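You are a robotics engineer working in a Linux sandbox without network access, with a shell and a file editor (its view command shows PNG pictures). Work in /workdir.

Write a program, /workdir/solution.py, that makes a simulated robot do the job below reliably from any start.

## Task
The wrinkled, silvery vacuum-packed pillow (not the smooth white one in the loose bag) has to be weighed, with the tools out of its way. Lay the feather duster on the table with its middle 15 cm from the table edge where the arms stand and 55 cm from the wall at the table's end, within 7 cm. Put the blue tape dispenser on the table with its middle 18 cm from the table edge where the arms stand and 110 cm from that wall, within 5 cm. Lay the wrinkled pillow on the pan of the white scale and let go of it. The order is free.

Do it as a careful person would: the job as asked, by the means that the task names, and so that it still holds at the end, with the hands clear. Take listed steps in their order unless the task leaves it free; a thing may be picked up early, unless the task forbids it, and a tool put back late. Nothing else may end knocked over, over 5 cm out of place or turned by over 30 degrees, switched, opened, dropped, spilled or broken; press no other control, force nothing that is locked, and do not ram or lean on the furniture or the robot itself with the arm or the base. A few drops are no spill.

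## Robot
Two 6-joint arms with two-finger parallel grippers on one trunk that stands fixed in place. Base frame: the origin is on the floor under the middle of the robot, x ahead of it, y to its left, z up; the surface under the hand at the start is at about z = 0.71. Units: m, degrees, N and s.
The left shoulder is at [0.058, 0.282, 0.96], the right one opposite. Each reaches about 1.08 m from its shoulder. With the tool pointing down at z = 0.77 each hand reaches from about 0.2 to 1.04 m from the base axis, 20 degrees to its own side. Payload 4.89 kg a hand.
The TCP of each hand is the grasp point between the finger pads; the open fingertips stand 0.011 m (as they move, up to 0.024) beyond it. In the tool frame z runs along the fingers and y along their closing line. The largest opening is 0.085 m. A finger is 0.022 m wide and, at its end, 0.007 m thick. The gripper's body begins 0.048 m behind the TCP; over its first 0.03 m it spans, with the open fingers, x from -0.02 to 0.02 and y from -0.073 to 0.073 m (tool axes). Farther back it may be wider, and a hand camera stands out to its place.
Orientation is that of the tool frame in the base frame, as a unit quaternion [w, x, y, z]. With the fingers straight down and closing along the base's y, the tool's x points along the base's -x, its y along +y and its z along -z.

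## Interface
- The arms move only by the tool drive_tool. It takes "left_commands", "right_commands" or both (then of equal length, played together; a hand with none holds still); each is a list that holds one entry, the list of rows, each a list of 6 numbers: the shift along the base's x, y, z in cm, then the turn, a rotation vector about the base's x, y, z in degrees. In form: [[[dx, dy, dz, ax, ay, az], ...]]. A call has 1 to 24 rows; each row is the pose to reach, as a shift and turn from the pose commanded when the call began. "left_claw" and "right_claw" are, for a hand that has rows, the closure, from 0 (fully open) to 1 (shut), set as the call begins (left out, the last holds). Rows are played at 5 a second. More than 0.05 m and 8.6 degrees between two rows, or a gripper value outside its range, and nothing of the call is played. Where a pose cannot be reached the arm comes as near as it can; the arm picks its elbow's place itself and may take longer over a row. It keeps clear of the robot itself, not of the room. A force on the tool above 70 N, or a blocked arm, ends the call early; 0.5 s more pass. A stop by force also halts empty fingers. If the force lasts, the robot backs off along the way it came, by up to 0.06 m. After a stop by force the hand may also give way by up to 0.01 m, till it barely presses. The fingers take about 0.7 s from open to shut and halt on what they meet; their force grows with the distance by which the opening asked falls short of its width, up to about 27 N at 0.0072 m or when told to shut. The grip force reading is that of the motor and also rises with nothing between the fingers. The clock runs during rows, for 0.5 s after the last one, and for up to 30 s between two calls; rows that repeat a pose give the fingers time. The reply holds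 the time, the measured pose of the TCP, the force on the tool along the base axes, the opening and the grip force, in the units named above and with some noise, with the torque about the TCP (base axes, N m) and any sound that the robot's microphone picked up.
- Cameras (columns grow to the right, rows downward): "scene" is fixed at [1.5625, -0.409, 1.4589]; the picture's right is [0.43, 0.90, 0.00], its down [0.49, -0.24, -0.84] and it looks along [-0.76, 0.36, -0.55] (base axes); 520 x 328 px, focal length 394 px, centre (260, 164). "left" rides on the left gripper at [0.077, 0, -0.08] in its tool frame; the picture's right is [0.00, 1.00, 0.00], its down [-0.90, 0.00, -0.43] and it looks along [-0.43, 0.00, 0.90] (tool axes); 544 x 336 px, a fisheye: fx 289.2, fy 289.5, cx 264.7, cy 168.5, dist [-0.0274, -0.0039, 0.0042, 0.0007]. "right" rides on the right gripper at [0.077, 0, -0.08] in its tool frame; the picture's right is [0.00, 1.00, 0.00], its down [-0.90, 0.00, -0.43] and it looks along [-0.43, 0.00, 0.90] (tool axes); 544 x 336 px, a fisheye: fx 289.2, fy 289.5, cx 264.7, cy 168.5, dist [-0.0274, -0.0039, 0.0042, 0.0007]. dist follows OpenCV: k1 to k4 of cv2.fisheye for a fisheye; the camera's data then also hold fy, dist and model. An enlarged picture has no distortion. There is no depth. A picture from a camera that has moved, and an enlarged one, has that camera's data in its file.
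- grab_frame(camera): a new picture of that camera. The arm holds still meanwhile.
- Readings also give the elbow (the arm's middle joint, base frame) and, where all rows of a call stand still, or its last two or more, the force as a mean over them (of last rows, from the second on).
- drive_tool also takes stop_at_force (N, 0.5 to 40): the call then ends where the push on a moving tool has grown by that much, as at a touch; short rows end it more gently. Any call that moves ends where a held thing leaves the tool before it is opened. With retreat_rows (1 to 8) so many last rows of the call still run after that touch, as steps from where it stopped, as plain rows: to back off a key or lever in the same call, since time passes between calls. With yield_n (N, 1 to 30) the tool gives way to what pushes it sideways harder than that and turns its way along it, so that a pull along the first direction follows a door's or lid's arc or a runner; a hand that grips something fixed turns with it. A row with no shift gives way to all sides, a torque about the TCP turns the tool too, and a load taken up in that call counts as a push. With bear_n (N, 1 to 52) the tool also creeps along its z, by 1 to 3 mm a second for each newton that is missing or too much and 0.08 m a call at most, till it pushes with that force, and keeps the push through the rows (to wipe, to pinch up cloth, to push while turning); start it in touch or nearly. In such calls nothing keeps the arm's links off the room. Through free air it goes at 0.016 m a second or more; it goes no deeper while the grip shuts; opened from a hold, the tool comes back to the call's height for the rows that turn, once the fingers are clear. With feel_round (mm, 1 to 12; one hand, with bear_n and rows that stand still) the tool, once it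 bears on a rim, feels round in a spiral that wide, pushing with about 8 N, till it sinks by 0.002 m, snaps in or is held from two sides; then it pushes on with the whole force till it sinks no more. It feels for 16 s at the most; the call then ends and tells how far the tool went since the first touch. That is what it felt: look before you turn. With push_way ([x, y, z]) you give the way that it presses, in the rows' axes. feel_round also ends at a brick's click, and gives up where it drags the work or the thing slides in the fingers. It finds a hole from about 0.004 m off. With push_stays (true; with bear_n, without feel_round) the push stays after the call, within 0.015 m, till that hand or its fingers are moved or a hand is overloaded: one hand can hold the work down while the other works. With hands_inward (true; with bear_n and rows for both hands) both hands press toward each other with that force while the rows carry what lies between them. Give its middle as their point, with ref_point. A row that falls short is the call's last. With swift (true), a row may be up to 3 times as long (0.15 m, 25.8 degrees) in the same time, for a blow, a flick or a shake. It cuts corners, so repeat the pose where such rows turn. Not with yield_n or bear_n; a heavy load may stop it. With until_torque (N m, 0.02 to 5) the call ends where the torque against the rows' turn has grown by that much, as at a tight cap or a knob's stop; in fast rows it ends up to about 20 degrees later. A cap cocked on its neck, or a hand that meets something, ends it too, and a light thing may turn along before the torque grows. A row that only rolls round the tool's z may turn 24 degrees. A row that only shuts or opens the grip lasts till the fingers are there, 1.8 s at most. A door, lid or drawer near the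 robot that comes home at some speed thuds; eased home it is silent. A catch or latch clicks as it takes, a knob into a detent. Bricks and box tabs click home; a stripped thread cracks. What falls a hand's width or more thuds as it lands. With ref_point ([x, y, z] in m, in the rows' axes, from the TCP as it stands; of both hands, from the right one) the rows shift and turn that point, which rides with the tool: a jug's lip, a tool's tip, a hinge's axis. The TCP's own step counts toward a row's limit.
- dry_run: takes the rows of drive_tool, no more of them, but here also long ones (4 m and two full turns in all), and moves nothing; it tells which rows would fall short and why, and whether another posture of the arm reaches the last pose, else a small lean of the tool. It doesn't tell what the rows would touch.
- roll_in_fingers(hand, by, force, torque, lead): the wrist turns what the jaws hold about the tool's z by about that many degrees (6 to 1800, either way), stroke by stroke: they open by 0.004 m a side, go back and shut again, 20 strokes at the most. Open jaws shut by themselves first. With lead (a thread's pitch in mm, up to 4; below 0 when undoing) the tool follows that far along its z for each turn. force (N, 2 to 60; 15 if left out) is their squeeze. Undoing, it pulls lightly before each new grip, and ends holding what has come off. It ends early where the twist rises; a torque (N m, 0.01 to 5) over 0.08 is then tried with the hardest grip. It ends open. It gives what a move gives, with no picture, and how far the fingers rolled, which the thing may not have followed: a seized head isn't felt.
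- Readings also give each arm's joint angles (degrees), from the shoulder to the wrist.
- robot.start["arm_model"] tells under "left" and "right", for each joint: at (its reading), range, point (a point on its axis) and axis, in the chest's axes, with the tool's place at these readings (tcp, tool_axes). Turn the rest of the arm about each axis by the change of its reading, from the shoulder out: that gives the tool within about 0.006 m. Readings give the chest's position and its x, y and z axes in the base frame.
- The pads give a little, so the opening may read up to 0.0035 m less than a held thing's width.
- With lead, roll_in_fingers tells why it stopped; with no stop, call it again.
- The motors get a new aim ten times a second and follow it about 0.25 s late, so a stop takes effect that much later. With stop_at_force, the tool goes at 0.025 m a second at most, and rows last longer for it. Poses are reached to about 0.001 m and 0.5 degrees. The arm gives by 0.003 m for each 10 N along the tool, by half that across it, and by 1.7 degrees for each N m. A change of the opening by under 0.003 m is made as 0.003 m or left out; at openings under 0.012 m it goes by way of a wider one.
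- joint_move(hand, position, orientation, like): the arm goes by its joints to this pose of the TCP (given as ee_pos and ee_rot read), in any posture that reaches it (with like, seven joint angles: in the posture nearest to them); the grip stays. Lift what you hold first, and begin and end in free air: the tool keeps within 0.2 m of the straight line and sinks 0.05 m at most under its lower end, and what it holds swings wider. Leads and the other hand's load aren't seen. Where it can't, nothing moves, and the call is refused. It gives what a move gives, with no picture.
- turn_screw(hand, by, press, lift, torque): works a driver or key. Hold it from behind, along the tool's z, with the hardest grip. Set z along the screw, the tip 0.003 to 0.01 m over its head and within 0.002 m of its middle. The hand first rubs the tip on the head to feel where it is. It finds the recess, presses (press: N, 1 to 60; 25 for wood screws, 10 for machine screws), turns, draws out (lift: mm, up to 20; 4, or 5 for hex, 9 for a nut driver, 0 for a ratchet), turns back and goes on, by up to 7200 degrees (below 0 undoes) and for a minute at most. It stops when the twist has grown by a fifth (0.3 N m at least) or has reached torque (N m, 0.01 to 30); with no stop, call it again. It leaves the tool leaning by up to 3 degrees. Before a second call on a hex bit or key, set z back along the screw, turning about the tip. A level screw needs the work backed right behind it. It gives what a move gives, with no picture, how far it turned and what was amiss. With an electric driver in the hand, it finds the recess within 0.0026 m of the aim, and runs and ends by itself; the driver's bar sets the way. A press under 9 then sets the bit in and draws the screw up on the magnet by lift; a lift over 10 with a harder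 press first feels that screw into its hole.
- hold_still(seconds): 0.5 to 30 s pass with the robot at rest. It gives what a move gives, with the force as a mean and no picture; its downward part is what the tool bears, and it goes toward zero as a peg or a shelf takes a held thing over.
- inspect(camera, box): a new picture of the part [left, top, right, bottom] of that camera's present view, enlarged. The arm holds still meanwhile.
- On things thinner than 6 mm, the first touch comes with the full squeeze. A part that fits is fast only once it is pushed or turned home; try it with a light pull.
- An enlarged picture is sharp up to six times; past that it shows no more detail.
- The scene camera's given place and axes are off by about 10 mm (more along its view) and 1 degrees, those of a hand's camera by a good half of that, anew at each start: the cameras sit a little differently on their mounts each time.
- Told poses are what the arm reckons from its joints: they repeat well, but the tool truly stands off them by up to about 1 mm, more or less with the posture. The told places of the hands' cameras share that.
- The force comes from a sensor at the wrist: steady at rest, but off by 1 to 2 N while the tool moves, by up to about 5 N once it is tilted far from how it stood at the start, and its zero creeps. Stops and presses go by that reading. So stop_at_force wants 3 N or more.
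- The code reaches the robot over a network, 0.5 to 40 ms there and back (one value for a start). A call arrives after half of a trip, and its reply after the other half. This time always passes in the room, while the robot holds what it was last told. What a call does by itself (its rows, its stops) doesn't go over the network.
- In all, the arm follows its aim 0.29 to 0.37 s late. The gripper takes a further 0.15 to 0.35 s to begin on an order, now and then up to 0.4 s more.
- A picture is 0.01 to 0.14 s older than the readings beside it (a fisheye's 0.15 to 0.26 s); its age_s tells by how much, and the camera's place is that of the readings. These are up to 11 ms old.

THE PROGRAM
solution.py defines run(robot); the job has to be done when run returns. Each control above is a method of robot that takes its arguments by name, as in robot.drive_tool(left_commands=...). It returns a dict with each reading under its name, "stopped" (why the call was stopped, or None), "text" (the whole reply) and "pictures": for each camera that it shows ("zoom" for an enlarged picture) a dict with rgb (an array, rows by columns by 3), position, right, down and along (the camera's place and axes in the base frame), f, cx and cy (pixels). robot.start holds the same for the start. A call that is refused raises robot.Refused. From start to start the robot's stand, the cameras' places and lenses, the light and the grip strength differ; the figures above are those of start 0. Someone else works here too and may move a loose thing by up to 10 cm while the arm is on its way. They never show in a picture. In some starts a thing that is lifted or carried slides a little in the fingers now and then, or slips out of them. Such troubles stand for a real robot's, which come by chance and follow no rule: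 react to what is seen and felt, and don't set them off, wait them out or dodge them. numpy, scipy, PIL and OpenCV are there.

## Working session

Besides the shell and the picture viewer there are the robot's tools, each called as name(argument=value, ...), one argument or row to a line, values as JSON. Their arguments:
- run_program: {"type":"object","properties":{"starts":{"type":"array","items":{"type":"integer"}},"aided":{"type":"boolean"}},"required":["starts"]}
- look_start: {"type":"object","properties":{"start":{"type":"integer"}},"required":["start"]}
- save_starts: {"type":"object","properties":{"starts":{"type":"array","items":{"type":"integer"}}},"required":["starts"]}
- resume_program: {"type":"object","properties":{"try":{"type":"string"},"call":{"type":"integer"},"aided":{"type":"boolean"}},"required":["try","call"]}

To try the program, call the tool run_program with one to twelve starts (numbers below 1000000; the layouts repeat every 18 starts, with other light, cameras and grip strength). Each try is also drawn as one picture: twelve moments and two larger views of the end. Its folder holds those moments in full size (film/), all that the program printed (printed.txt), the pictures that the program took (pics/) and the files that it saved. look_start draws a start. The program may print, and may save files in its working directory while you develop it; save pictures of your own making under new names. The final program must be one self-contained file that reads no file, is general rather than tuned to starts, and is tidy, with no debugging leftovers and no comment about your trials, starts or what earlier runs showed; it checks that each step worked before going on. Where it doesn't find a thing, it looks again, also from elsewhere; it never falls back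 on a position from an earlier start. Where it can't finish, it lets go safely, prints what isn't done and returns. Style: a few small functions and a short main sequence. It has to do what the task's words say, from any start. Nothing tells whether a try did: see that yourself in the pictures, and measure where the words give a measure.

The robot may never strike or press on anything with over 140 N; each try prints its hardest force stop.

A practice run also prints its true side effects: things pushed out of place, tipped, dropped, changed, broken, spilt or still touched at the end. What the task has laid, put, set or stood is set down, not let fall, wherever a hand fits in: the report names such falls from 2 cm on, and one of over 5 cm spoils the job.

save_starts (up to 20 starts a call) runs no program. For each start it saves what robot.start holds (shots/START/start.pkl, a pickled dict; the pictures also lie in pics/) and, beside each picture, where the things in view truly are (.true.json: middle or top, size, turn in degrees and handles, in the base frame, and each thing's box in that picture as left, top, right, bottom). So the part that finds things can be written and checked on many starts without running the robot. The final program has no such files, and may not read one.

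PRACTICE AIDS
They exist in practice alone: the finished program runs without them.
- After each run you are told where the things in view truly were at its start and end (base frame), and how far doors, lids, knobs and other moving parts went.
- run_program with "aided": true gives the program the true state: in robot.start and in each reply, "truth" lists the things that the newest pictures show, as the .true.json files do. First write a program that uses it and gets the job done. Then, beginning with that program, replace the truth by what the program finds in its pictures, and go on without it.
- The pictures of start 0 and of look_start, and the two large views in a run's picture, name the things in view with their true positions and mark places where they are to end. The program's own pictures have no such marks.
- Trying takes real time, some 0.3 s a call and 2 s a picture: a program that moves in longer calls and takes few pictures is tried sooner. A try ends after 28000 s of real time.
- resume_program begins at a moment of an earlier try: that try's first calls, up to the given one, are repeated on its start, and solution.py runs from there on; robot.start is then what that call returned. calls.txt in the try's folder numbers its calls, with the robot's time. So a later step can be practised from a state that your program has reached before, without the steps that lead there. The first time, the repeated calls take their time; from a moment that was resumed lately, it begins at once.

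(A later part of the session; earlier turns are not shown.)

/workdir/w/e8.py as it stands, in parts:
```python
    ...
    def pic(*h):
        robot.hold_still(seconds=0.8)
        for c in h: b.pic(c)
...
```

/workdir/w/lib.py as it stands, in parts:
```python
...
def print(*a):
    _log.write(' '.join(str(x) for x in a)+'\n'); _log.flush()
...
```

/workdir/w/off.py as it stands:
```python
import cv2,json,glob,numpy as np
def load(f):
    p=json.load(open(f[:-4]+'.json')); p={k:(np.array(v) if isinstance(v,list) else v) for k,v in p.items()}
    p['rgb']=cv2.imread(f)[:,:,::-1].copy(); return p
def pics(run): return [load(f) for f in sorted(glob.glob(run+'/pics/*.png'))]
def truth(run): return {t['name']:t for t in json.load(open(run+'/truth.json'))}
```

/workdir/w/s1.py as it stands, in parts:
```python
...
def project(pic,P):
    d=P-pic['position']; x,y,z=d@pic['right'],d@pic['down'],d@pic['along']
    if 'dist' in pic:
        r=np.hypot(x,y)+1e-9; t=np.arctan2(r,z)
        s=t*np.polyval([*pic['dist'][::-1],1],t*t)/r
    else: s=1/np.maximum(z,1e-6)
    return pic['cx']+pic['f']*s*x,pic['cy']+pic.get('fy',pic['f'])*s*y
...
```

View /workdir/w/t.png

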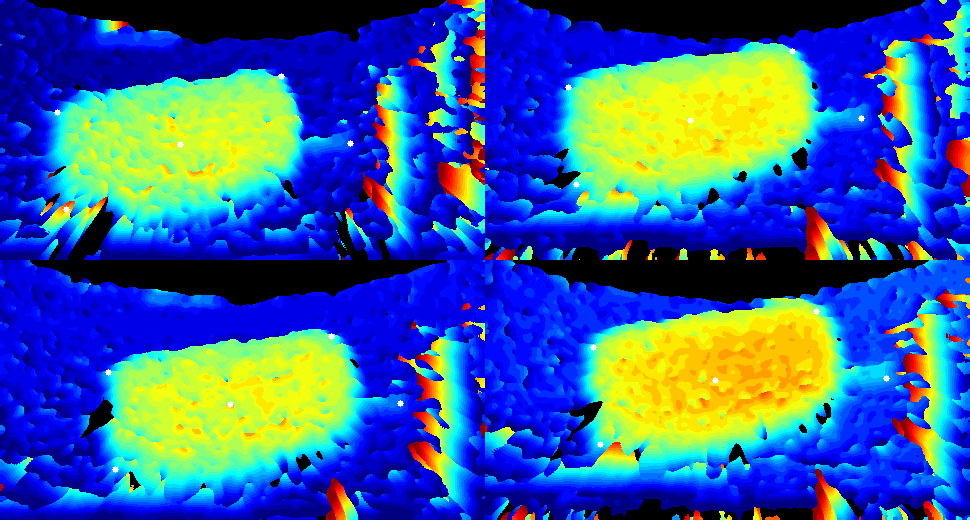

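```bash
cd /workdir; cat > w/see.py <<'E'
"""Weigh the vacuum-packed pillow.

The tape dispenser and the feather duster are carried to their places on the table. Then both hands
press the pillow's ends together till it arches, carry the arch over the scale and let it down on the pan.
Everything is found with the hand cameras. Lengths are in m, angles in degrees, forces in N.
"""
from collections import namedtuple

import cv2
import numpy as np
from scipy import ndimage
from scipy.spatial.transform import Rotation

TABLE = 0.71                    # height of the table top
SCALE_SIZE = (0.22, 0.17, 0.018)
PAN_OFFSET = 0.02               # from the scale's middle to the pan's, away from the display
DISPENSER_HEIGHT = 0.06
DUSTER_LENGTH = 0.427
CELL = 0.002                    # side of a cell in the maps of the table

Table = namedtuple("Table", "corner inward along")
Dispenser = namedtuple("Dispenser", "middle axis hub top")
Duster = namedtuple("Duster", "middle axis")
Scale = namedtuple("Scale", "middle axis")
Pillow = namedtuple("Pillow", "middle axis ends thickness")


# ---------------------------------------------------------------- pictures to maps

def unit(v):
    return v / np.linalg.norm(v)


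def across(v):
    """The level vector a quarter turn to the left of v."""
    return np.array([-v[1], v[0]])


def turned(v, angle):
    return np.cos(np.radians(angle)) * v + np.sin(np.radians(angle)) * across(v)


def blur(image, sigma):
    return cv2.GaussianBlur(image, (0, 0), sigma)


def grid(middle, half_x, half_y):
    """The places (x, y) of a map's cells."""
    xs, ys = (c + np.arange(-h, h, CELL) for c, h in zip(middle, (half_x, half_y)))
    return np.stack(np.meshgrid(xs, ys, indexing="ij"), -1)


def sample(pic, image, places, z):
    """The image's values at these places of the level z, and which of the places are in free view."""
    d = np.dstack([places, np.broadcast_to(z, places.shape[:2])]) - pic["position"]
    x, y, depth = d @ pic["right"], d @ pic["down"], d @ pic["along"]
    if "dist" in pic:
        radius = np.hypot(x, y) + 1e-9
        angle = np.arctan2(radius, depth)
        gain = angle * np.polyval([*pic["dist"][::-1], 1], angle ** 2) / radius
    else:
        gain = 1 / np.maximum(depth, 1e-6)
    x, y = gain * x, gain * y
    u, v = pic["cx"] + pic["f"] * x, pic["cy"] + pic.get("fy", pic["f"]) * y
    seen = (u > 1) & (v > 1) & (u < image.shape[1] - 2) & (v < image.shape[0] - 2)
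    if "dist" in pic:
        seen &= (np.hypot(x, y) < 0.98) & ((y < 0.18) | (abs(x) < 0.26))    # lens rim and open fingers
    return cv2.remap(image, u.astype("f4"), v.astype("f4"), cv2.INTER_LINEAR), seen


def colours(pic):
    """The picture scaled so that the grey table is 1 in every channel."""
    rgb = blur(pic["rgb"].astype("f4"), 0.7)
    grey = (np.ptp(rgb, axis=2) < 0.3 * rgb.max(2)) & (rgb.min(2) > 50)
    return rgb / np.median(rgb[grey] if grey.any() else rgb + 1, axis=0)


def detail(pic):
    """The picture's fine texture, at even contrast."""
    light = np.log(pic["rgb"].astype("f4").mean(2) + 10)
    fine = blur(light, 0.7) - blur(light, 3)
    return fine / np.sqrt(blur(fine ** 2, 3) + 1e-4)


def likeness(a, b):
    """Local correlation of two texture maps."""
    return blur(a * b, 3) / np.sqrt(blur(a * a, 3) * blur(b * b, 3) + 1e-3)


def height_map(pics, places):
    """Height over the table at each place, from the level at which the pictures agree; nan where unknown."""
    textures, levels = [detail(p) for p in pics], np.arange(-0.024, 0.125, 0.004)
    scores = []
    for level in levels:
        maps, seen = zip(*(sample(p, t, places, TABLE + level) for p, t in zip(pics, textures)))
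        agreement = np.mean([likeness(maps[i - 1], maps[i]) for i in range(len(maps))], axis=0)
        scores.append(agreement * np.all(seen, axis=0))
    heights = ndimage.median_filter(levels[np.argmax(scores, axis=0)], 5)
    known = np.max(scores, axis=0) > 0.5
    if known.sum() < 1000:
        return np.full(known.shape, np.nan)
    basis = np.dstack([places, np.ones(known.shape)])
    level = np.percentile(heights[known], 25)
    for margin in (0.015, 0.008, 0.006):
        bare = known & (abs(heights - level) < margin)
        level = basis @ np.linalg.lstsq(basis[bare], heights[bare], rcond=None)[0]
    return np.where(known, heights - level, np.nan)


def patches(mask, least_area, most_area):
    """The connected parts of a map's mask, holes filled, whose area lies in this range; largest first."""
    labels, _ = ndimage.label(ndimage.binary_fill_holes(mask))
    areas = np.bincount(labels.ravel()) * CELL ** 2
    return [labels == i for i in np.argsort(-areas) if i and least_area < areas[i] < most_area]


def long_axis(points):
    return np.linalg.eigh(np.cov(points.T))[1][:, 1]


# ---------------------------------------------------------------- finding things

def straight_border(pic, middle, normals):
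    """The sharpest straight border near middle that has the table on its +normal side: (point, normal)."""
    image, best = colours(pic), (0.15, None)
    offsets, spots = np.arange(-0.2, 0.2, CELL), np.arange(-0.25, 0.25, 0.005)
    for normal in normals:
        places = middle + offsets[:, None, None] * normal + spots[None, :, None] * across(normal)
        view, seen = sample(pic, image, places, TABLE)
        outside, inside = view[:-6], view[6:]
        on_table = seen[:-6] & seen[6:] & (np.ptp(inside, axis=2) < 0.25) & (inside.min(2) > 0.45)
        step = np.median(abs(inside - outside).sum(2) * on_table, axis=1)
        step = ndimage.gaussian_filter1d(step, 2)
        if step.max() > best[0]:
            best = step.max(), (middle + offsets[step.argmax() + 3] * normal, normal)
    return best[1]


def find_table(pic):
    """The corner where the near edge meets the wall, with the directions into the table and along the edge."""
    ahead = np.array([1.0, 0.0])
    edge = straight_border(pic, np.array([0.3, pic["position"][1] - 0.1]),
                           [turned(ahead, a) for a in np.arange(-10, 10.1, 0.5)])
    if edge is None:
        return None
    point, inward = edge
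    along = -across(inward)
    wall = straight_border(pic, point + 0.15 * inward - 0.45 * along, [along])
    return wall and Table(point + ((wall[0] - point) @ along) * along, inward, along)


def find_dispenser(pic, top):
    """The teal dispenser, lying on its side with its upper face at the height top."""
    places = grid(pic["position"][:2], 0.45, 0.55)
    view, seen = sample(pic, colours(pic), places, top)
    red, green, blue = view.transpose(2, 0, 1)
    teal = seen & (red < 0.7 * green) & (blue > 0.9 * green) & (blue < 1.35 * green) & (green > 0.2)
    for body in patches(ndimage.binary_closing(teal, iterations=2), 0.003, 0.014):
        depth = ndimage.distance_transform_edt(body) * CELL
        hub = places[depth > depth.max() - CELL].mean(0)
        nose = places[body & (np.linalg.norm(places - hub, axis=2) > 0.05)]
        if len(nose) > 50:
            axis = unit(nose.mean(0) - hub)
            extent = (places[body] - hub) @ axis
            return Dispenser(hub + axis * (extent.min() + extent.max()) / 2, axis, hub, top)
    return None


def find_duster(pic):
    """The duster by its dark, reddish feathers, which taper toward the handle; the axis points that way."""
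    places = grid(pic["position"][:2] + [0.1, 0], 0.45, 0.55)
    view, seen = sample(pic, colours(pic), places, TABLE + 0.02)
    dark = ndimage.binary_opening(seen & (view[..., 1] < 0.4), iterations=1)
    for feathers in patches(dark, 0.009, 0.03):
        points, tint = places[feathers], view[feathers]
        axis, centre = long_axis(points), points.mean(0)
        lengthwise = (points - centre) @ axis
        if np.mean(lengthwise ** 3) < 0:
            axis, lengthwise = -axis, -lengthwise
        reddish = np.mean(tint[:, 0] > 1.6 * tint[:, 1])
        whole = seen[ndimage.binary_dilation(feathers, iterations=2)].all()
        if whole and 0.22 < np.ptp(lengthwise) < 0.34 and 0.08 < reddish < 0.8:
            return Duster(centre + axis * (np.percentile(lengthwise, 0.5) + DUSTER_LENGTH / 2), axis)
    return None


def find_scale(pic):
    """The empty scale, a smooth white oblong; the axis points away from its display."""
    places = grid(pic["position"][:2], 0.45, 0.55)
    view, seen = sample(pic, colours(pic), places, TABLE + SCALE_SIZE[2])
    light = np.log(view.mean(2) + 0.1)
    smooth = seen & (light > 0.15) & (ndimage.gaussian_gradient_magnitude(light, 1) < 0.025)
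    for plate in patches(ndimage.binary_opening(smooth, iterations=2), 0.02, 0.045):
        middle, sides, angle = cv2.minAreaRect(places[plate].astype("f4"))
        if np.allclose(sorted(sides)[::-1], np.array(SCALE_SIZE[:2]) - 0.01, atol=0.018):
            middle, axis = np.array(middle), turned(np.array([1.0, 0.0]), angle + 90 * (sides[1] > sides[0]))
            marks = plate & (light < np.median(light[plate]) - 0.15)
            return Scale(middle, -axis if np.sum((places[marks] - middle) @ axis) > 0 else axis)
    return None


def find_pillow(pics, near):
    """The pillow as a flat slab in the height map. Its axis points left and runs through the twisted tail."""
    places = grid(near, 0.3, 0.5)
    heights = height_map(pics, places)
    raised = ndimage.binary_closing(heights > 0.03, iterations=2)
    for slab in patches(ndimage.binary_opening(ndimage.binary_fill_holes(raised), iterations=15), 0.06, 0.13):
        slab = ndimage.binary_dilation(slab, iterations=6) & (raised | slab)
        points, middle = places[slab], places[slab].mean(0)
        axis = long_axis(points)
        axis = through_tail(places - middle, heights, axis * np.sign(axis[1]), np.ptp(points @ axis) / 2)
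        spine = (points - middle)[abs((points - middle) @ across(axis)) < 0.05] @ axis
        ends, thickness = np.percentile(spine, [0.5, 99.5]), np.nanpercentile(heights[slab], 70)
        if 0.41 < np.ptp(ends) < 0.53 and thickness < 0.095:
            return Pillow(middle, axis, ends, thickness)
    return None


def through_tail(offsets, heights, axis, half_length):
    """The axis, turned a little so that it runs along the low ridge that stands out from one end."""
    best = 0.006, axis
    for angle in np.arange(-12, 12.1):
        trial = turned(axis, angle)
        lengthwise, sideways = offsets @ trial, abs(offsets @ across(trial))
        for sign in (-1, 1):
            beyond = abs(sign * lengthwise - half_length - 0.045) < 0.02
            ridge, flanks = (np.nan_to_num(heights[beyond & band]).clip(0, 0.025)
                             for band in (sideways < 0.014, abs(sideways - 0.04) < 0.012))
            if ridge.size and flanks.size and ridge.mean() - flanks.mean() > best[0]:
                best = ridge.mean() - flanks.mean(), trial
    return best[1]
E
cat > w/ev.py <<'E'
import sys,time; sys.path.insert(0,'w')
from off import *; from see import *
np.set_printoptions(precision=3,suppress=True)
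ang=lambda a: round(float(np.degrees(np.arctan2(a[1],a[0]))),1)
for run in sorted(glob.glob('runs/009_*')+glob.glob('runs/010_*')):
    P=pics(run); T=truth(run); c=lambda n: np.array(T[n]['centre'][:2]); off=c('parcel scale')-[0.6,-0.15]
    t=find_table(P[3]); s=run[5:]+' T %s %s'%((t.corner-off-[0.235,0.6],ang(t.inward)) if t else (0,0))
    for k in (3,6):
        d=find_dispenser(P[k],0.788); s+=' D '+(f'{d.middle-c("tape dispenser")}{d.hub-off-[0.618,-0.15]} {ang(-d.axis)}' if d else 'None')
    for k in (5,7):
        d=find_duster(P[k]); s+=' U '+(f'{d.middle-c("feather duster")} {ang(d.axis)}' if d else 'None')
    d=find_scale(P[6]); s+=' S '+(f'{d.middle-c("parcel scale")} {ang(d.axis)}' if d else 'None')
    t0=time.time(); d=find_pillow(P[-3:],np.array([0.92,0.05])); s+='\n      P '+(f'{d.middle-c("vacuum-packed pillow")} {ang(d.axis)} {d.ends} {d.thickness:.3f} {time.time()-t0:.1f}s' if d else 'None')
    print(s)
E
python3 w/ev.py
```

```text
009_start1 T [-0.013 -0.012] 2.0 D None D [0.006 0.   ][0.005 0.   ] 3.6 U [ 0.005 -0.003] 10.0 U None S None
      P [ 0.009 -0.008] 92.4 [-0.236  0.257] 0.056 1.3s
009_start10 T [-0.014 -0.006] 1.0 D None D [0.003 0.001][0.003 0.001] 3.0 U [ 0.    -0.004] 9.7 U None S None
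      P [-0.009 -0.027] 89.3 [-0.238  0.263] 0.056 1.2s
009_start12 T [-0.015  0.001] 1.0 D None D [0.002 0.005][-0.002  0.004] 2.6 U [0.008 0.004] 10.1 U None S None
      P None
009_start16 T [-0.002  0.007] -0.5 D None D [0.004 0.002][0.001 0.001] 2.8 U [0.006 0.004] 9.9 U None S None
      P [ 0.001 -0.028] 104.7 [-0.212  0.229] 0.059 1.3s
009_start4 T [-0.011 -0.01 ] 2.0 D None D [-0.005  0.003][-0.011  0.001] 1.4 U [ 0.008 -0.   ] 10.1 U None S None
      P [ 0.006 -0.009] 100.5 [-0.236  0.253] 0.057 1.6s
009_start7 T [-0.014 -0.   ] 1.0 D None D [ 0.002 -0.01 ][-0.001 -0.01 ] 2.4 U [ 0.005 -0.   ] 9.3 U None S None
      P [-0.008 -0.016] 87.6 [-0.237  0.255] 0.056 1.7s
010_start10 T [-0.012 -0.006] 1.0 D None D [0.002 0.001][-0.     0.001] 2.8 U [ 0.001 -0.005] 9.5 U None S None
      P [ 0.001 -0.009] 90.3 [-0.242  0.246] 0.059 1.2s
010_start12 T [-0.013  0.001] 1.5 D None D [0.003 0.003][-0.001  0.002] 2.6 U [0.001 0.003] 10.0 U None S None
      P [ 0.007 -0.008] 92.6 [-0.238  0.261] 0.059 1.3s
010_start16 T [-0.008  0.005] 0.5 D None D [ 0.005 -0.001][ 0.002 -0.002] 3.0 U [0.    0.005] 10.0 U None S None
      P [ 0.004 -0.002] 91.1 [-0.24   0.254] 0.058 1.2s
010_start6 T [-0.021  0.009] 1.5 D None D [0.007 0.003][0.004 0.002] 2.5 U [-0.006  0.004] 10.0 U None S None
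      P [-0.002 -0.009] 92.0 [-0.24   0.259] 0.059 1.3s
```

```bash
cd /workdir; python3 - <<'E'
s=open('w/see.py').read()
a=s.index('TABLE = 0.71'); b=s.index('# ---------------------------------------------------------------- pictures to maps')
s=s[:a]+'''# The job: distance from the table's near edge, distance from the wall, tolerance.
DUSTER_PLACE = (0.15, 0.55, 0.07)
DISPENSER_PLACE = (0.18, 1.10, 0.05)

# The things.
TABLE = 0.71
SCALE_SIZE = (0.22, 0.17, 0.018)
PAN_OFFSET = 0.025              # from the scale's middle to where a load goes, away from the display and button
DISPENSER_HEIGHT = 0.06
HUB_OFFSET = 0.032              # from the dispenser's middle back to its hub
HUB_RADIUS = 0.033              # to the middle of the wall that the hub and the tape roll make
DUSTER_LENGTH = 0.427
PILLOW_THICKNESS = 0.058

# The robot.
HANDS = ("left", "right")
OPENING = 0.085
CAMERA = np.array([0.077, 0, -0.08])    # in the tool frame
WRIST = np.array([0, 0, -0.242])        # in the tool frame
REACH = 0.895                           # of the wrist, from the arm's base
CLEAR = 0.95                            # a height of the TCP that clears everything on the table

CELL = 0.002                            # side of a cell in the maps of the table
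ATTEMPTS = 6
AHEAD, UP = np.array([1.0, 0.0]), np.array([0.0, 0.0, 1.0])

Table = namedtuple("Table", "corner inward along")
Thing = namedtuple("Thing", "middle axis cells")
Pillow = namedtuple("Pillow", "middle axis cells ends height")
Grasp = namedtuple("Grasp", "position rotation opening widths")
Tool = namedtuple("Tool", "find has_colour grasp level view_height lift")


class Unfinished(Exception):
    """A step that cannot be carried out."""


'''+s[b:]
a=s.index('def find_table'); b=s.index('def find_pillow')
s=s[:a]+'''def find_table(left_pic, right_pic):
    """The corner where the near edge meets the wall, with the directions into the table and along the edge."""
    normals = [turned(AHEAD, angle) for angle in range(-10, 11)]
    left, right = (straight_border(pic, pic["position"][:2] - 0.1, normals) for pic in (left_pic, right_pic))
    if left is None or right is None:
        return None
    along = unit(right - left)
    wall = straight_border(left_pic, left + 0.15 * across(along) - 0.45 * along, [along])
    return None if wall is None else Table(left + ((wall - left) @ along) * along, across(along), along)


def is_teal(view):
    red, green, blue = np.moveaxis(view, -1, 0)
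    return (red < 0.7 * green) & (blue > 0.9 * green) & (blue < 1.35 * green) & (green > 0.2)


def is_dark(view):
    return view[..., 1] < 0.4


def find_dispenser(pic):
    """The dispenser, lying on its side; the axis points from the round hub to the nose."""
    places = grid(pic["position"][:2], 0.45, 0.55)
    view, seen = sample(pic, colours(pic), places, DISPENSER.level)
    teal = seen & is_teal(view)
    for body in patches(ndimage.binary_closing(teal, iterations=2), 0.003, 0.014):
        depth = ndimage.distance_transform_edt(body) * CELL
        hub = places[depth > depth.max() - CELL].mean(0)
        nose = places[body & (np.linalg.norm(places - hub, axis=2) > 0.05)]
        if len(nose) > 50:
            axis = unit(nose.mean(0) - hub)
            return Thing(hub + HUB_OFFSET * axis, axis, places[body & teal])
    return None


def find_duster(pic):
    """The duster by its dark, reddish feathers, which taper toward the handle; the axis points that way."""
    places = grid(pic["position"][:2] + [0.1, 0], 0.45, 0.55)
    view, seen = sample(pic, colours(pic), places, DUSTER.level)
    for feathers in patches(ndimage.binary_opening(seen & is_dark(view)), 0.009, 0.03):
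        points, tint = places[feathers], view[feathers]
        axis, centre = long_axis(points), points.mean(0)
        lengthwise = (points - centre) @ axis
        if np.mean(lengthwise ** 3) < 0:
            axis, lengthwise = -axis, -lengthwise
        reddish = np.mean(tint[:, 0] > 1.6 * tint[:, 1])
        whole = seen[ndimage.binary_dilation(feathers, iterations=2)].all()
        if whole and 0.22 < np.ptp(lengthwise) < 0.36 and 0.08 < reddish < 0.8:
            return Thing(centre + axis * (np.percentile(lengthwise, 0.5) + DUSTER_LENGTH / 2), axis, points)
    return None


def find_scale(pic):
    """The empty scale, a smooth white oblong; the axis points away from its display."""
    places = grid(pic["position"][:2], 0.45, 0.55)
    view, seen = sample(pic, colours(pic), places, TABLE + SCALE_SIZE[2])
    light = np.log(view.mean(2) + 0.1)
    smooth = seen & (light > 0.15) & (ndimage.gaussian_gradient_magnitude(light, 1) < 0.025)
    for plate in patches(ndimage.binary_opening(smooth, iterations=2), 0.02, 0.045):
        middle, sides, angle = cv2.minAreaRect(places[plate].astype("f4"))
        if np.allclose(sorted(sides)[::-1], np.array(SCALE_SIZE[:2]) - 0.01, atol=0.018):
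            middle, axis = np.array(middle), turned(AHEAD, angle + 90 * (sides[1] > sides[0]))
            marks = plate & (light < np.median(light[plate]) - 0.15)
            return Thing(middle, -axis if np.sum((places[marks] - middle) @ axis) > 0 else axis, places[plate])
    return None


'''+s[b:]
s=s.replace('''has the table on its +normal side: (point, normal)."""''','''has the table on its +normal side: a point on it."""''')
s=s.replace("best = step.max(), (middle + offsets[step.argmax() + 3] * normal, normal)","best = step.max(), middle + offsets[step.argmax() + 3] * normal")
s=s.replace("return Pillow(middle, axis, ends, thickness)","return Pillow(middle, axis, points, ends, height)").replace("ends, thickness = ","ends, height = ").replace("and thickness < 0.095","and height < 0.1")
s+='''

# ---------------------------------------------------------------- moving

def stance(heading, pitch):
    """The tool pointing down with its camera behind it, the fingers tipped by pitch toward the level heading."""
    heading, cos, sin = np.append(heading, 0), np.cos(np.radians(pitch)), np.sin(np.radians(pitch))
    x, z = -cos * heading - sin * UP, sin * heading - cos * UP
    return Rotation.from_matrix(np.column_stack([x, np.cross(z, x), z]))


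def carried(pose, start, end, turn):
    """The pose after the place start has gone to end and turned about the upright."""
    spin = Rotation.from_euler("z", turn, degrees=True)
    return spin.apply(pose[0] - [*start, 0]) + [*end, 0], spin * pose[1]


def angle_to_line(axis, line):
    """The smaller turn that lays axis along the line."""
    return (np.degrees(np.arctan2(across(axis) @ line, axis @ line)) + 90) % 180 - 90


class Arms:
    """Both arms, with their newest readings."""

    def __init__(self, robot):
        self.robot, self.state = robot, robot.start
        chest, model = np.array(robot.start["chest position"]), robot.start["arm_model"]
        self.base = {hand: chest + model[hand]["point"][0] for hand in HANDS}
        self.rest = {hand: (self.base[hand] * [1, y, 1] + [0.38, 0, 0.14], stance(AHEAD, 0))
                     for hand, y in zip(HANDS, (0.7, 1.0))}

    def pose(self, hand):
        w, x, y, z = self.state[hand + "_ee_rot"]
        return np.array(self.state[hand + "_ee_pos"]), Rotation.from_quat([x, y, z, w])

    def reaches(self, hand, position, rotation):
        return np.linalg.norm(position + rotation.apply(WRIST) - self.base[hand]) < REACH

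    def leaned(self, hand, position, rotation, tool_axis, limit):
        """The rotation, leaned about one of the tool's axes just enough to reach; None if limit isn't enough."""
        for lean in sorted(range(-limit, limit + 1), key=abs):
            trial = rotation * Rotation.from_euler(tool_axis, lean, degrees=True)
            if self.reaches(hand, position, trial) and self.reaches(hand, position + 0.1 * UP, trial):
                return trial
        return None

    def move(self, goals, step=0.04, opening=None, touch=None):
        """Takes the hands straight to their goals (position, rotation). False if they are stopped on the way."""
        while True:
            ways = {}
            for hand, (position, rotation) in goals.items():
                here, facing = self.pose(hand)
                ways[hand] = np.r_[100 * (position - here), (rotation * facing.inv()).as_rotvec(degrees=True)]
            rows = 1 + int(max(max(np.linalg.norm(way[:3]) / (100 * step), np.linalg.norm(way[3:]) / 7)
                               for way in ways.values()))
            call = {"stop_at_force": touch} if touch else {}
            for hand, way in ways.items():
                call[hand + "_commands"] = [[(way * (i + 1) / rows).tolist() for i in range(min(rows, 24))]]
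                if opening is not None:
                    call[hand + "_claw"] = 1 - opening / OPENING
            self.state = self.robot.drive_tool(**call)
            left_over = max(np.linalg.norm(goals[hand][0] - self.pose(hand)[0]) for hand in goals)
            if self.state["stopped"] or left_over > max(rows - 24, 0) * step + 0.015:
                return False
            if rows <= 24:
                return True

    def shift(self, shifts, **options):
        return self.move({hand: (self.pose(hand)[0] + by, self.pose(hand)[1]) for hand, by in shifts.items()}, **options)

    def travel(self, goals, opening=OPENING):
        """Takes the empty hands over everything to their goals; a hand without one goes to rest."""
        low = {hand: CLEAR - self.pose(hand)[0][2] for hand in HANDS}
        if max(low.values()) > 0.02:
            self.shift({hand: by * UP for hand, by in low.items() if by > 0.02})
        if not any(self.move({**self.rest, **goals}, opening=opening) for _ in range(2)):
            raise Unfinished("an arm cannot get to where it is needed")

    def grip(self, hand, opening):
        """Sets the fingers and returns the width at which they come to rest."""
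        self.shift({hand: np.zeros(3)}, opening=opening)
        self.wait()
        return self.state[hand + "_grip_width"]

    def wait(self):
        self.state = self.robot.hold_still(seconds=0.8)

    def forces(self):
        self.wait()
        return {hand: np.array(self.state[hand + "_force"]) for hand in HANDS}

    def picture(self, camera):
        return self.robot.grab_frame(camera=camera)["pictures"][camera]

    def look(self, spot, height, back=0.0):
        """A picture of a place on the table from this height, from as nearly above it as a hand gets, less back."""
        hand = "left" if spot[1] > 0 else "right"

        def pose_from(distance):
            rotation = stance(AHEAD, np.degrees(np.arctan2(distance, height)) - 14)
            eye = [spot[0] - distance, min(spot[1], self.base["left"][1] - 0.05), TABLE + height]
            return eye - rotation.apply(CAMERA), rotation

        distance = next((d for d in np.arange(0, 0.5, 0.01) if self.reaches(hand, *pose_from(d))), 0.5)
        self.travel({hand: pose_from(distance + back)})
        self.wait()
        return self.picture(hand)


# ---------------------------------------------------------------- looking round

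def place_on(table, from_edge, from_wall):
    return table.corner + from_edge * table.inward + from_wall * table.along


def measure_table(arms):
    """Finds the table's near edge and the wall from over the edge."""
    for shift, pitch in ((0, -15), (-0.08, -8), (0.08, -22)):
        arms.travel({hand: (arms.rest[hand][0] + [shift, 0, 0], stance(AHEAD, pitch)) for hand in HANDS})
        arms.wait()
        table = find_table(*(arms.picture(hand) for hand in HANDS))
        if table:
            return table
    raise Unfinished("the table's edge and the wall are not found")


def search(table, find_at, last_seen):
    """What find_at(spot) finds where the thing was last seen, or else anywhere over the table."""
    spots = [place_on(table, x, y) for y in (0.7, 0.3, 1.05) for x in (0.7, 0.42, 0.15)]
    for spot in spots if last_seen is None else [last_seen] + sorted(spots, key=lambda s: np.linalg.norm(s - last_seen)):
        thing = find_at(spot)
        if thing:
            return thing
    raise Unfinished("it is not found")


def locate_tool(arms, tool, spot):
    """Looks for the tool at this spot, then again from above it till two looks agree."""
    thing = tool.find(arms.look(spot, 0.48))
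    for _ in range(3):
        closer = thing and tool.find(arms.look(thing.cells.mean(0), tool.view_height))
        if not closer or np.linalg.norm(closer.middle - thing.middle) < 0.03:
            return closer
        thing = closer
    return thing


def locate_pillow(arms, spot):
    """Finds the pillow in three views of this spot, and again in views of the pillow if it lay off to a side."""
    for _ in range(2):
        pillow = find_pillow([arms.look(spot, 0.45, back) for back in (0.08, 0.04, 0)], spot)
        if not pillow or np.linalg.norm(pillow.middle - spot) < 0.06:
            break
        spot = pillow.middle
    return pillow


# ---------------------------------------------------------------- the tools

def dispenser_grasp(arms, hand, dispenser):
    """One finger in the hub and one on the tape roll, on the side away from the brake."""
    spot = dispenser.middle - HUB_OFFSET * dispenser.axis - HUB_RADIUS * across(dispenser.axis)
    position = np.append(spot, TABLE + DISPENSER_HEIGHT - 0.006)
    rotation = arms.leaned(hand, position, stance(dispenser.axis * np.copysign(1, dispenser.axis[0]), 0), "y", 15)
    return rotation is not None and Grasp(position, rotation, 0.042, (0.008, 0.024))


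def duster_grasp(arms, hand, duster):
    """Across the feathers, as near the middle as the arm reaches."""
    for offset in (0.03, 0.06, 0.09, 0.12, 0.15):
        position = np.append(duster.middle - offset * duster.axis, TABLE + 0.03)
        rotation = arms.leaned(hand, position, stance(duster.axis * np.copysign(1, duster.axis[0]), 0), "y", 25)
        if rotation is not None:
            return Grasp(position, rotation, OPENING, (0.012, 0.06))
    return None


DISPENSER = Tool(find_dispenser, is_teal, dispenser_grasp, level=TABLE + 0.07, view_height=0.32, lift=0.035)
DUSTER = Tool(find_duster, is_dark, duster_grasp, level=TABLE + 0.02, view_height=0.42, lift=0.1)


def still_there(pic, tool, thing):
    """Whether the picture shows the tool's colour where the tool was found."""
    view, seen = sample(pic, colours(pic), thing.cells[None], tool.level)
    return seen.sum() > 50 and tool.has_colour(view)[seen].mean() > 0.6


def pick_up(arms, hand, tool, thing, grasp):
    """Grips and lifts the tool. False, with the hand empty, if it has been moved or isn't held as it should be."""
    arms.travel({hand: (grasp.position + (CLEAR - grasp.position[2]) * UP, grasp.rotation)})
    arms.move({hand: (grasp.position + 0.1 * UP, grasp.rotation)}, opening=grasp.opening)
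    arms.wait()
    if not still_there(arms.picture(hand), tool, thing):
        return False
    arms.move({hand: (grasp.position, grasp.rotation)}, step=0.01, touch=5)
    narrowest, widest = grasp.widths
    if narrowest < arms.grip(hand, 0) < widest and arms.shift({hand: tool.lift * UP}, step=0.02):
        return True
    set_down(arms, hand, grasp.opening)
    return False


def set_down(arms, hand, opening):
    """Lowers what the hand holds, if anything, till it rests, and lets go."""
    if arms.state[hand + "_grip_width"] > 0.004:
        arms.shift({hand: (TABLE + 0.025 - arms.pose(hand)[0][2]) * UP}, step=0.01, touch=7)
    arms.grip(hand, opening)


def put_away(arms, table, tool, place, line, last_seen=None):
    """Brings the tool to its place, laid along the line, till a look confirms it. Returns where it first lay."""
    goal, tolerance, first_seen = place_on(table, *place[:2]), place[2], None
    for attempt in range(ATTEMPTS + 1):
        thing = search(table, lambda spot: locate_tool(arms, tool, spot), last_seen)
        first_seen = thing.middle if first_seen is None else first_seen
        if np.linalg.norm(thing.middle - goal) < tolerance - 0.025:
            return first_seen
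        hand = "left" if thing.middle[1] + goal[1] > 0 else "right"
        grasp, last_seen = tool.grasp(arms, hand, thing), thing.cells.mean(0)
        if not grasp:
            raise Unfinished("it lies out of reach")
        if attempt < ATTEMPTS and pick_up(arms, hand, tool, thing, grasp):
            turn = angle_to_line(thing.axis, line)
            arms.move({hand: carried(arms.pose(hand), thing.middle, goal, turn)}, step=0.03)
            last_seen = arms.pose(hand)[0][:2]
            set_down(arms, hand, grasp.opening)
    raise Unfinished("it could not be brought to its place")


# ---------------------------------------------------------------- the pillow

def cradle_pose(arms, hand, pillow):
    """Open fingers on the table just beyond one end, their tips leaning in under the pillow's rounded edge."""
    side = 1 if hand == "left" else -1
    spot = pillow.middle + pillow.axis * (pillow.ends[hand == "left"] + side * 0.03)
    rotation = arms.leaned(hand, np.append(spot, TABLE + 0.025), stance(side * pillow.axis, -40), "x", 35)
    if rotation is None:
        raise Unfinished("it lies out of reach")
    tips = rotation.apply([[x, y, 0.011] for x in (-0.011, 0.011) for y in (-0.05, 0.05)])
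    return np.append(spot, TABLE + 0.004 - tips[:, 2].min()), rotation


def unmoved(before, now, pillow):
    """Whether two pictures of the fixed camera show the same wrinkles on the pillow."""
    core = pillow.middle + 0.6 * (pillow.cells - pillow.middle)
    same, seen = sample(now, likeness(detail(before), detail(now)), core[None], TABLE + pillow.height)
    return not seen.any() or np.mean(same[seen] > 0.7) > 0.15


def press_ends(arms, by, **options):
    """Moves each hand toward the other, or away from it if by is negative."""
    inward = unit((arms.pose("right")[0] - arms.pose("left")[0]) * [1, 1, 0])
    return arms.shift({"left": by * inward, "right": -by * inward}, **options)


def holds_pillow(arms, empty):
    """Whether the pillow pushes both hands apart."""
    inward, forces = unit(arms.pose("right")[0] - arms.pose("left")[0]), arms.forces()
    return min((empty["left"] - forces["left"]) @ inward, (forces["right"] - empty["right"]) @ inward) > 3


def carry_pillow(arms, pillow, goal, line):
    """Presses the pillow into an arch, carries its middle to the goal and lets it flatten there."""
    before = arms.picture("scene")
    poses = {hand: cradle_pose(arms, hand, pillow) for hand in HANDS}
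    arms.travel({hand: (position + (CLEAR - position[2]) * UP, rotation) for hand, (position, rotation) in poses.items()})
    arms.move({hand: (position + 0.08 * UP, rotation) for hand, (position, rotation) in poses.items()})
    empty = arms.forces()
    if not unmoved(before, arms.picture("scene"), pillow):
        return pillow.middle
    arms.move(poses, step=0.01, touch=6)
    is_down = all(arms.pose(hand)[0][2] < poses[hand][0][2] + 0.01 for hand in HANDS)
    if not (is_down and unmoved(before, arms.picture("scene"), pillow)):
        return pillow.middle
    press_ends(arms, 0.07, step=0.01, touch=12)
    press_ends(arms, 0.02, step=0.004)
    middle, level = pillow.middle, arms.pose("left")[0][2]
    if holds_pillow(arms, empty):
        arms.shift({hand: 0.06 * UP for hand in HANDS}, step=0.01)
        lifted, turn = {hand: arms.pose(hand) for hand in HANDS}, angle_to_line(pillow.axis, line)
        for part in (1 / 3, 2 / 3, 1):
            if not holds_pillow(arms, empty):
                break
            middle = pillow.middle + part * (goal - pillow.middle)
            arms.move({hand: carried(lifted[hand], pillow.middle, middle, part * turn) for hand in HANDS}, step=0.02)
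        if holds_pillow(arms, empty):
            arms.shift({hand: (level + 0.012 - arms.pose("left")[0][2]) * UP for hand in HANDS}, step=0.008)
    press_ends(arms, -0.055, step=0.003)
    return middle


def weigh_pillow(arms, table, scale_spot):
    """Lays the pillow on the pan, till a look shows it there, raised by the scale's height."""
    scale, last_seen = search(table, lambda spot: find_scale(arms.look(spot, 0.4)), scale_spot), None
    for attempt in range(ATTEMPTS + 1):
        pillow = search(table, lambda spot: locate_pillow(arms, spot), last_seen)
        pan = scale.middle + PAN_OFFSET * scale.axis
        if np.linalg.norm(pillow.middle - pan) < 0.035 and pillow.height > PILLOW_THICKNESS + SCALE_SIZE[2] / 2:
            return
        if attempt < ATTEMPTS:
            last_seen = carry_pillow(arms, pillow, pan, table.along)
    raise Unfinished("it could not be laid on the pan")


# ---------------------------------------------------------------- the job

def run(robot):
    arms = Arms(robot)
    table = measure_table(arms)
    scale_spot = put_away(arms, table, DISPENSER, DISPENSER_PLACE, table.inward)
    put_away(arms, table, DUSTER, DUSTER_PLACE, table.along)
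    weigh_pillow(arms, table, scale_spot)
    arms.travel({})
'''
open('w/main.py','w').write(s)
E
cat > w/dbg.py <<'E'


_log=open('log.txt','w'); np.set_printoptions(precision=3,suppress=True,linewidth=200)
def _p(*a): _log.write(' '.join(str(x) for x in a)+'\n'); _log.flush()
def _fmt(r):
    if isinstance(r,tuple) and hasattr(r,'_fields'): return ' '.join(f'{k}={np.round(v,3)}' for k,v in r._asdict().items() if k not in('cells','rotation'))
    return r
def _wrap(n):
    f=globals()[n]
    def g(*a,**k):
        r=f(*a,**k); _p(n,_fmt(r)); return r
    globals()[n]=g
for _n in 'find_table find_dispenser find_duster find_scale find_pillow still_there unmoved holds_pillow pick_up'.split(): _wrap(_n)
DISPENSER=DISPENSER._replace(find=find_dispenser); DUSTER=DUSTER._replace(find=find_duster)
_mv=Arms.move
def _move(s,goals,**k):
    r=_mv(s,goals,**k); L=s.state
    if not r or min(g[0][2] for g in goals.values())<0.86:
        _p('  t',L['clock'],r,*[f"{h[0]} {np.array(L[h+'_ee_pos'])} F{L[h+'_force']} w{L[h+'_grip_width']}" for h in goals],(L['stopped'] or '')[15:70], '' if r or L['stopped'] else [g[0] for g in goals.values()])
    return r
Arms.move=_move
E
cat w/main.py w/dbg.py > solution.py; python3 -c "import ast;ast.parse(open('solution.py').read())"; wc -l w/main.py
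```

```text
572 w/main.py
```

run_program(
  starts=[2],
)

```text
start 2: the program crashed; ended at 111 s after 70 calls; force stops 0; side effects: none; picture: runs/011_start2/film.png
truly, at the start (base frame, m): feather duster middle [1.03, 0.386, 0.727], turned -170.0 degrees; packing table back strip top [0.415, -0.25, 0.71], turned 90.0 degrees; tape dispenser middle [0.636, -0.152, 0.758], turned 90.0 degrees; vacuum-packed pillow middle [0.97, -0.059, 0.74]; parcel scale pan top [0.668, -0.15, 0.728], turned -90.0 degrees; tape brake middle [0.672, -0.189, 0.758], turned to -0.0 degrees (shut 0.0, open 2.0); parcel scale tare button middle [0.564, -0.205, 0.729], slid to -0.0 (shut 0.0, open 0.002); packing tape roll middle [0.668, -0.15, 0.758], turned to 0.0 degrees (shut 0.0, open 360.0); packing tape roll middle [0.605, 0.44, 0.734], turned 90.0 degrees; parcel scale middle [0.65, -0.15, 0.719], turned -90.0 degrees; packing tape roll middle [0.6, 0.3, 0.734], turned 90.0 degrees
truly, at the end (base frame, m): feather duster middle [0.427, 0.062, 0.727], turned -90.0 degrees; packing table back strip top [0.415, -0.25, 0.71], turned 90.0 degrees; tape dispenser middle [0.47, -0.509, 0.74], turned 93.0 degrees; vacuum-packed pillow middle [0.97, -0.059, 0.74]; parcel scale pan top [0.668, -0.15, 0.728], turned -90.0 degrees; packing tape roll middle [0.6, 0.3, 0.734], turned 90.0 degrees; packing tape roll middle [0.605, 0.44, 0.734], turned 90.0 degrees; parcel scale middle [0.65, -0.15, 0.719], turned -90.0 degrees; shipping label middle [0.6, 0.14, 0.71], turned -98.0 degrees
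truly, parts that move: tape brake turns from 0 (shut) to 2 (open) degrees: -0 at the start, -0 to -0 on the way, -0 at the end; parcel scale tare button slides from 0 (shut) to 2 (open) mm: -0 at the start, -0 to -0 on the way, -0 at the end; packing tape roll turns from 0 (shut) to 360 (open) degrees: 0 at the start, 0 to 0 on the way, 0 at the end; packing tape roll turns from 0 (shut) to 360 (open) degrees: -1.9 at the start, -1.9 to -1.9 on the way, -1.9 at the end; packing tape roll turns from 0 (shut) to 360 (open) degrees: -1.9 at the start, -1.9 to -1.9 on the way, -1.9 at the end; packing tape roll turns from 0 (shut) to 360 (open) degrees: -2.1 at the start, -2.1 to -2.1 on the way, -2.1 at the end; packing tape roll turns from 0 (shut) to 360 (open) degrees: -2.1 at the start, -2.2 to -2.1 on the way, -2.2 at the end; packing tape roll turns from 0 (shut) to 360 (open) degrees: -2.2 at the start, -2.2 to -2.2 on the way, -2.2 at the end
Traceback (most recent call last):
  File "solution.py", line 571, in run
    weigh_pillow(arms, table, scale_spot)
    ~~~~~~~~~~~~^^^^^^^^^^^^^^^^^^^^^^^^^
  File "solution.py", line 560, in weigh_pillow
    last_seen = carry_pillow(arms, pillow, pan, table.along)
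  File "solution.py", line 524, in carry_pillow
    poses = {hand: cradle_pose(arms, hand, pillow) for hand in HANDS}
                   ~~~~~~~~~~~^^^^^^^^^^^^^^^^^^^^
  File "solution.py", line 497, in cradle_pose
    raise Unfinished("it lies out of reach")
<run_path>.Unfinished: it lies out of reach
```

```bash
cd /workdir; R=$(ls -d runs/* | tail -1); cat $R/log.txt
```

```text
find_table corner=[0.26  0.593] inward=[1.    0.028] along=[ 0.028 -1.   ]
find_dispenser None
find_dispenser middle=[ 0.642 -0.159] axis=[-0.998 -0.055]
find_dispenser middle=[ 0.64  -0.158] axis=[-0.999 -0.053]
still_there True
  t 26.2 True r [ 0.671 -0.124  0.763] F[-0.4, 0.1, 1.0] w0.042  
  t 28.3 True r [ 0.671 -0.124  0.764] F[-0.5, 0.2, 0.9] w0.0153  
  t 30.7 True r [ 0.671 -0.123  0.798] F[-0.3, 0.3, -2.0] w0.0153  
pick_up True
  t 34.0 True r [ 0.502 -0.468  0.798] F[0.1, 0.6, -1.5] w0.0153  
  t 37.1 False r [ 0.502 -0.468  0.746] F[-0.2, 0.2, -1.2] w0.0153 7 (right hand): the force on the tool changed by as muc 
  t 38.4 True r [ 0.502 -0.468  0.746] F[0.1, 0.1, 0.7] w0.0416  
find_dispenser middle=[ 0.475 -0.515] axis=[-0.993 -0.116]
find_dispenser middle=[ 0.471 -0.516] axis=[-0.995 -0.1  ]
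find_duster middle=[1.037 0.37 ] axis=[0.984 0.179]
find_duster middle=[1.018 0.383] axis=[0.986 0.169]
  t 61.2 True l [0.989 0.379 0.84 ] F[1.1, -1.1, 0.0] w0.0853  
still_there True
  t 67.2 True l [0.989 0.377 0.74 ] F[0.2, -1.3, -0.5] w0.0853  
  t 69.1 True l [0.989 0.377 0.743] F[-0.8, -1.0, 5.6] w0.0476  
  t 72.1 True l [0.989 0.377 0.839] F[0.6, -0.5, -0.8] w0.0344  
pick_up True
  t 77.4 True l [0.427 0.018 0.84 ] F[0.9, 0.2, 0.2] w0.0344  
  t 82.2 False l [0.427 0.017 0.744] F[0.5, 0.5, 2.2] w0.0344 11 (left hand): the force on the tool changed by as muc 
  t 83.9 True l [0.427 0.018 0.744] F[0.7, 0.4, 1.1] w0.0853  
find_duster middle=[0.415 0.062] axis=[-0.01  1.  ]
find_duster middle=[0.433 0.058] axis=[-0.015  1.   ]
find_scale middle=[ 0.656 -0.158] axis=[-1.  0.]
find_pillow middle=[ 0.983 -0.083] axis=[-0.064  0.998] ends=[-0.243  0.258] height=0.059
```

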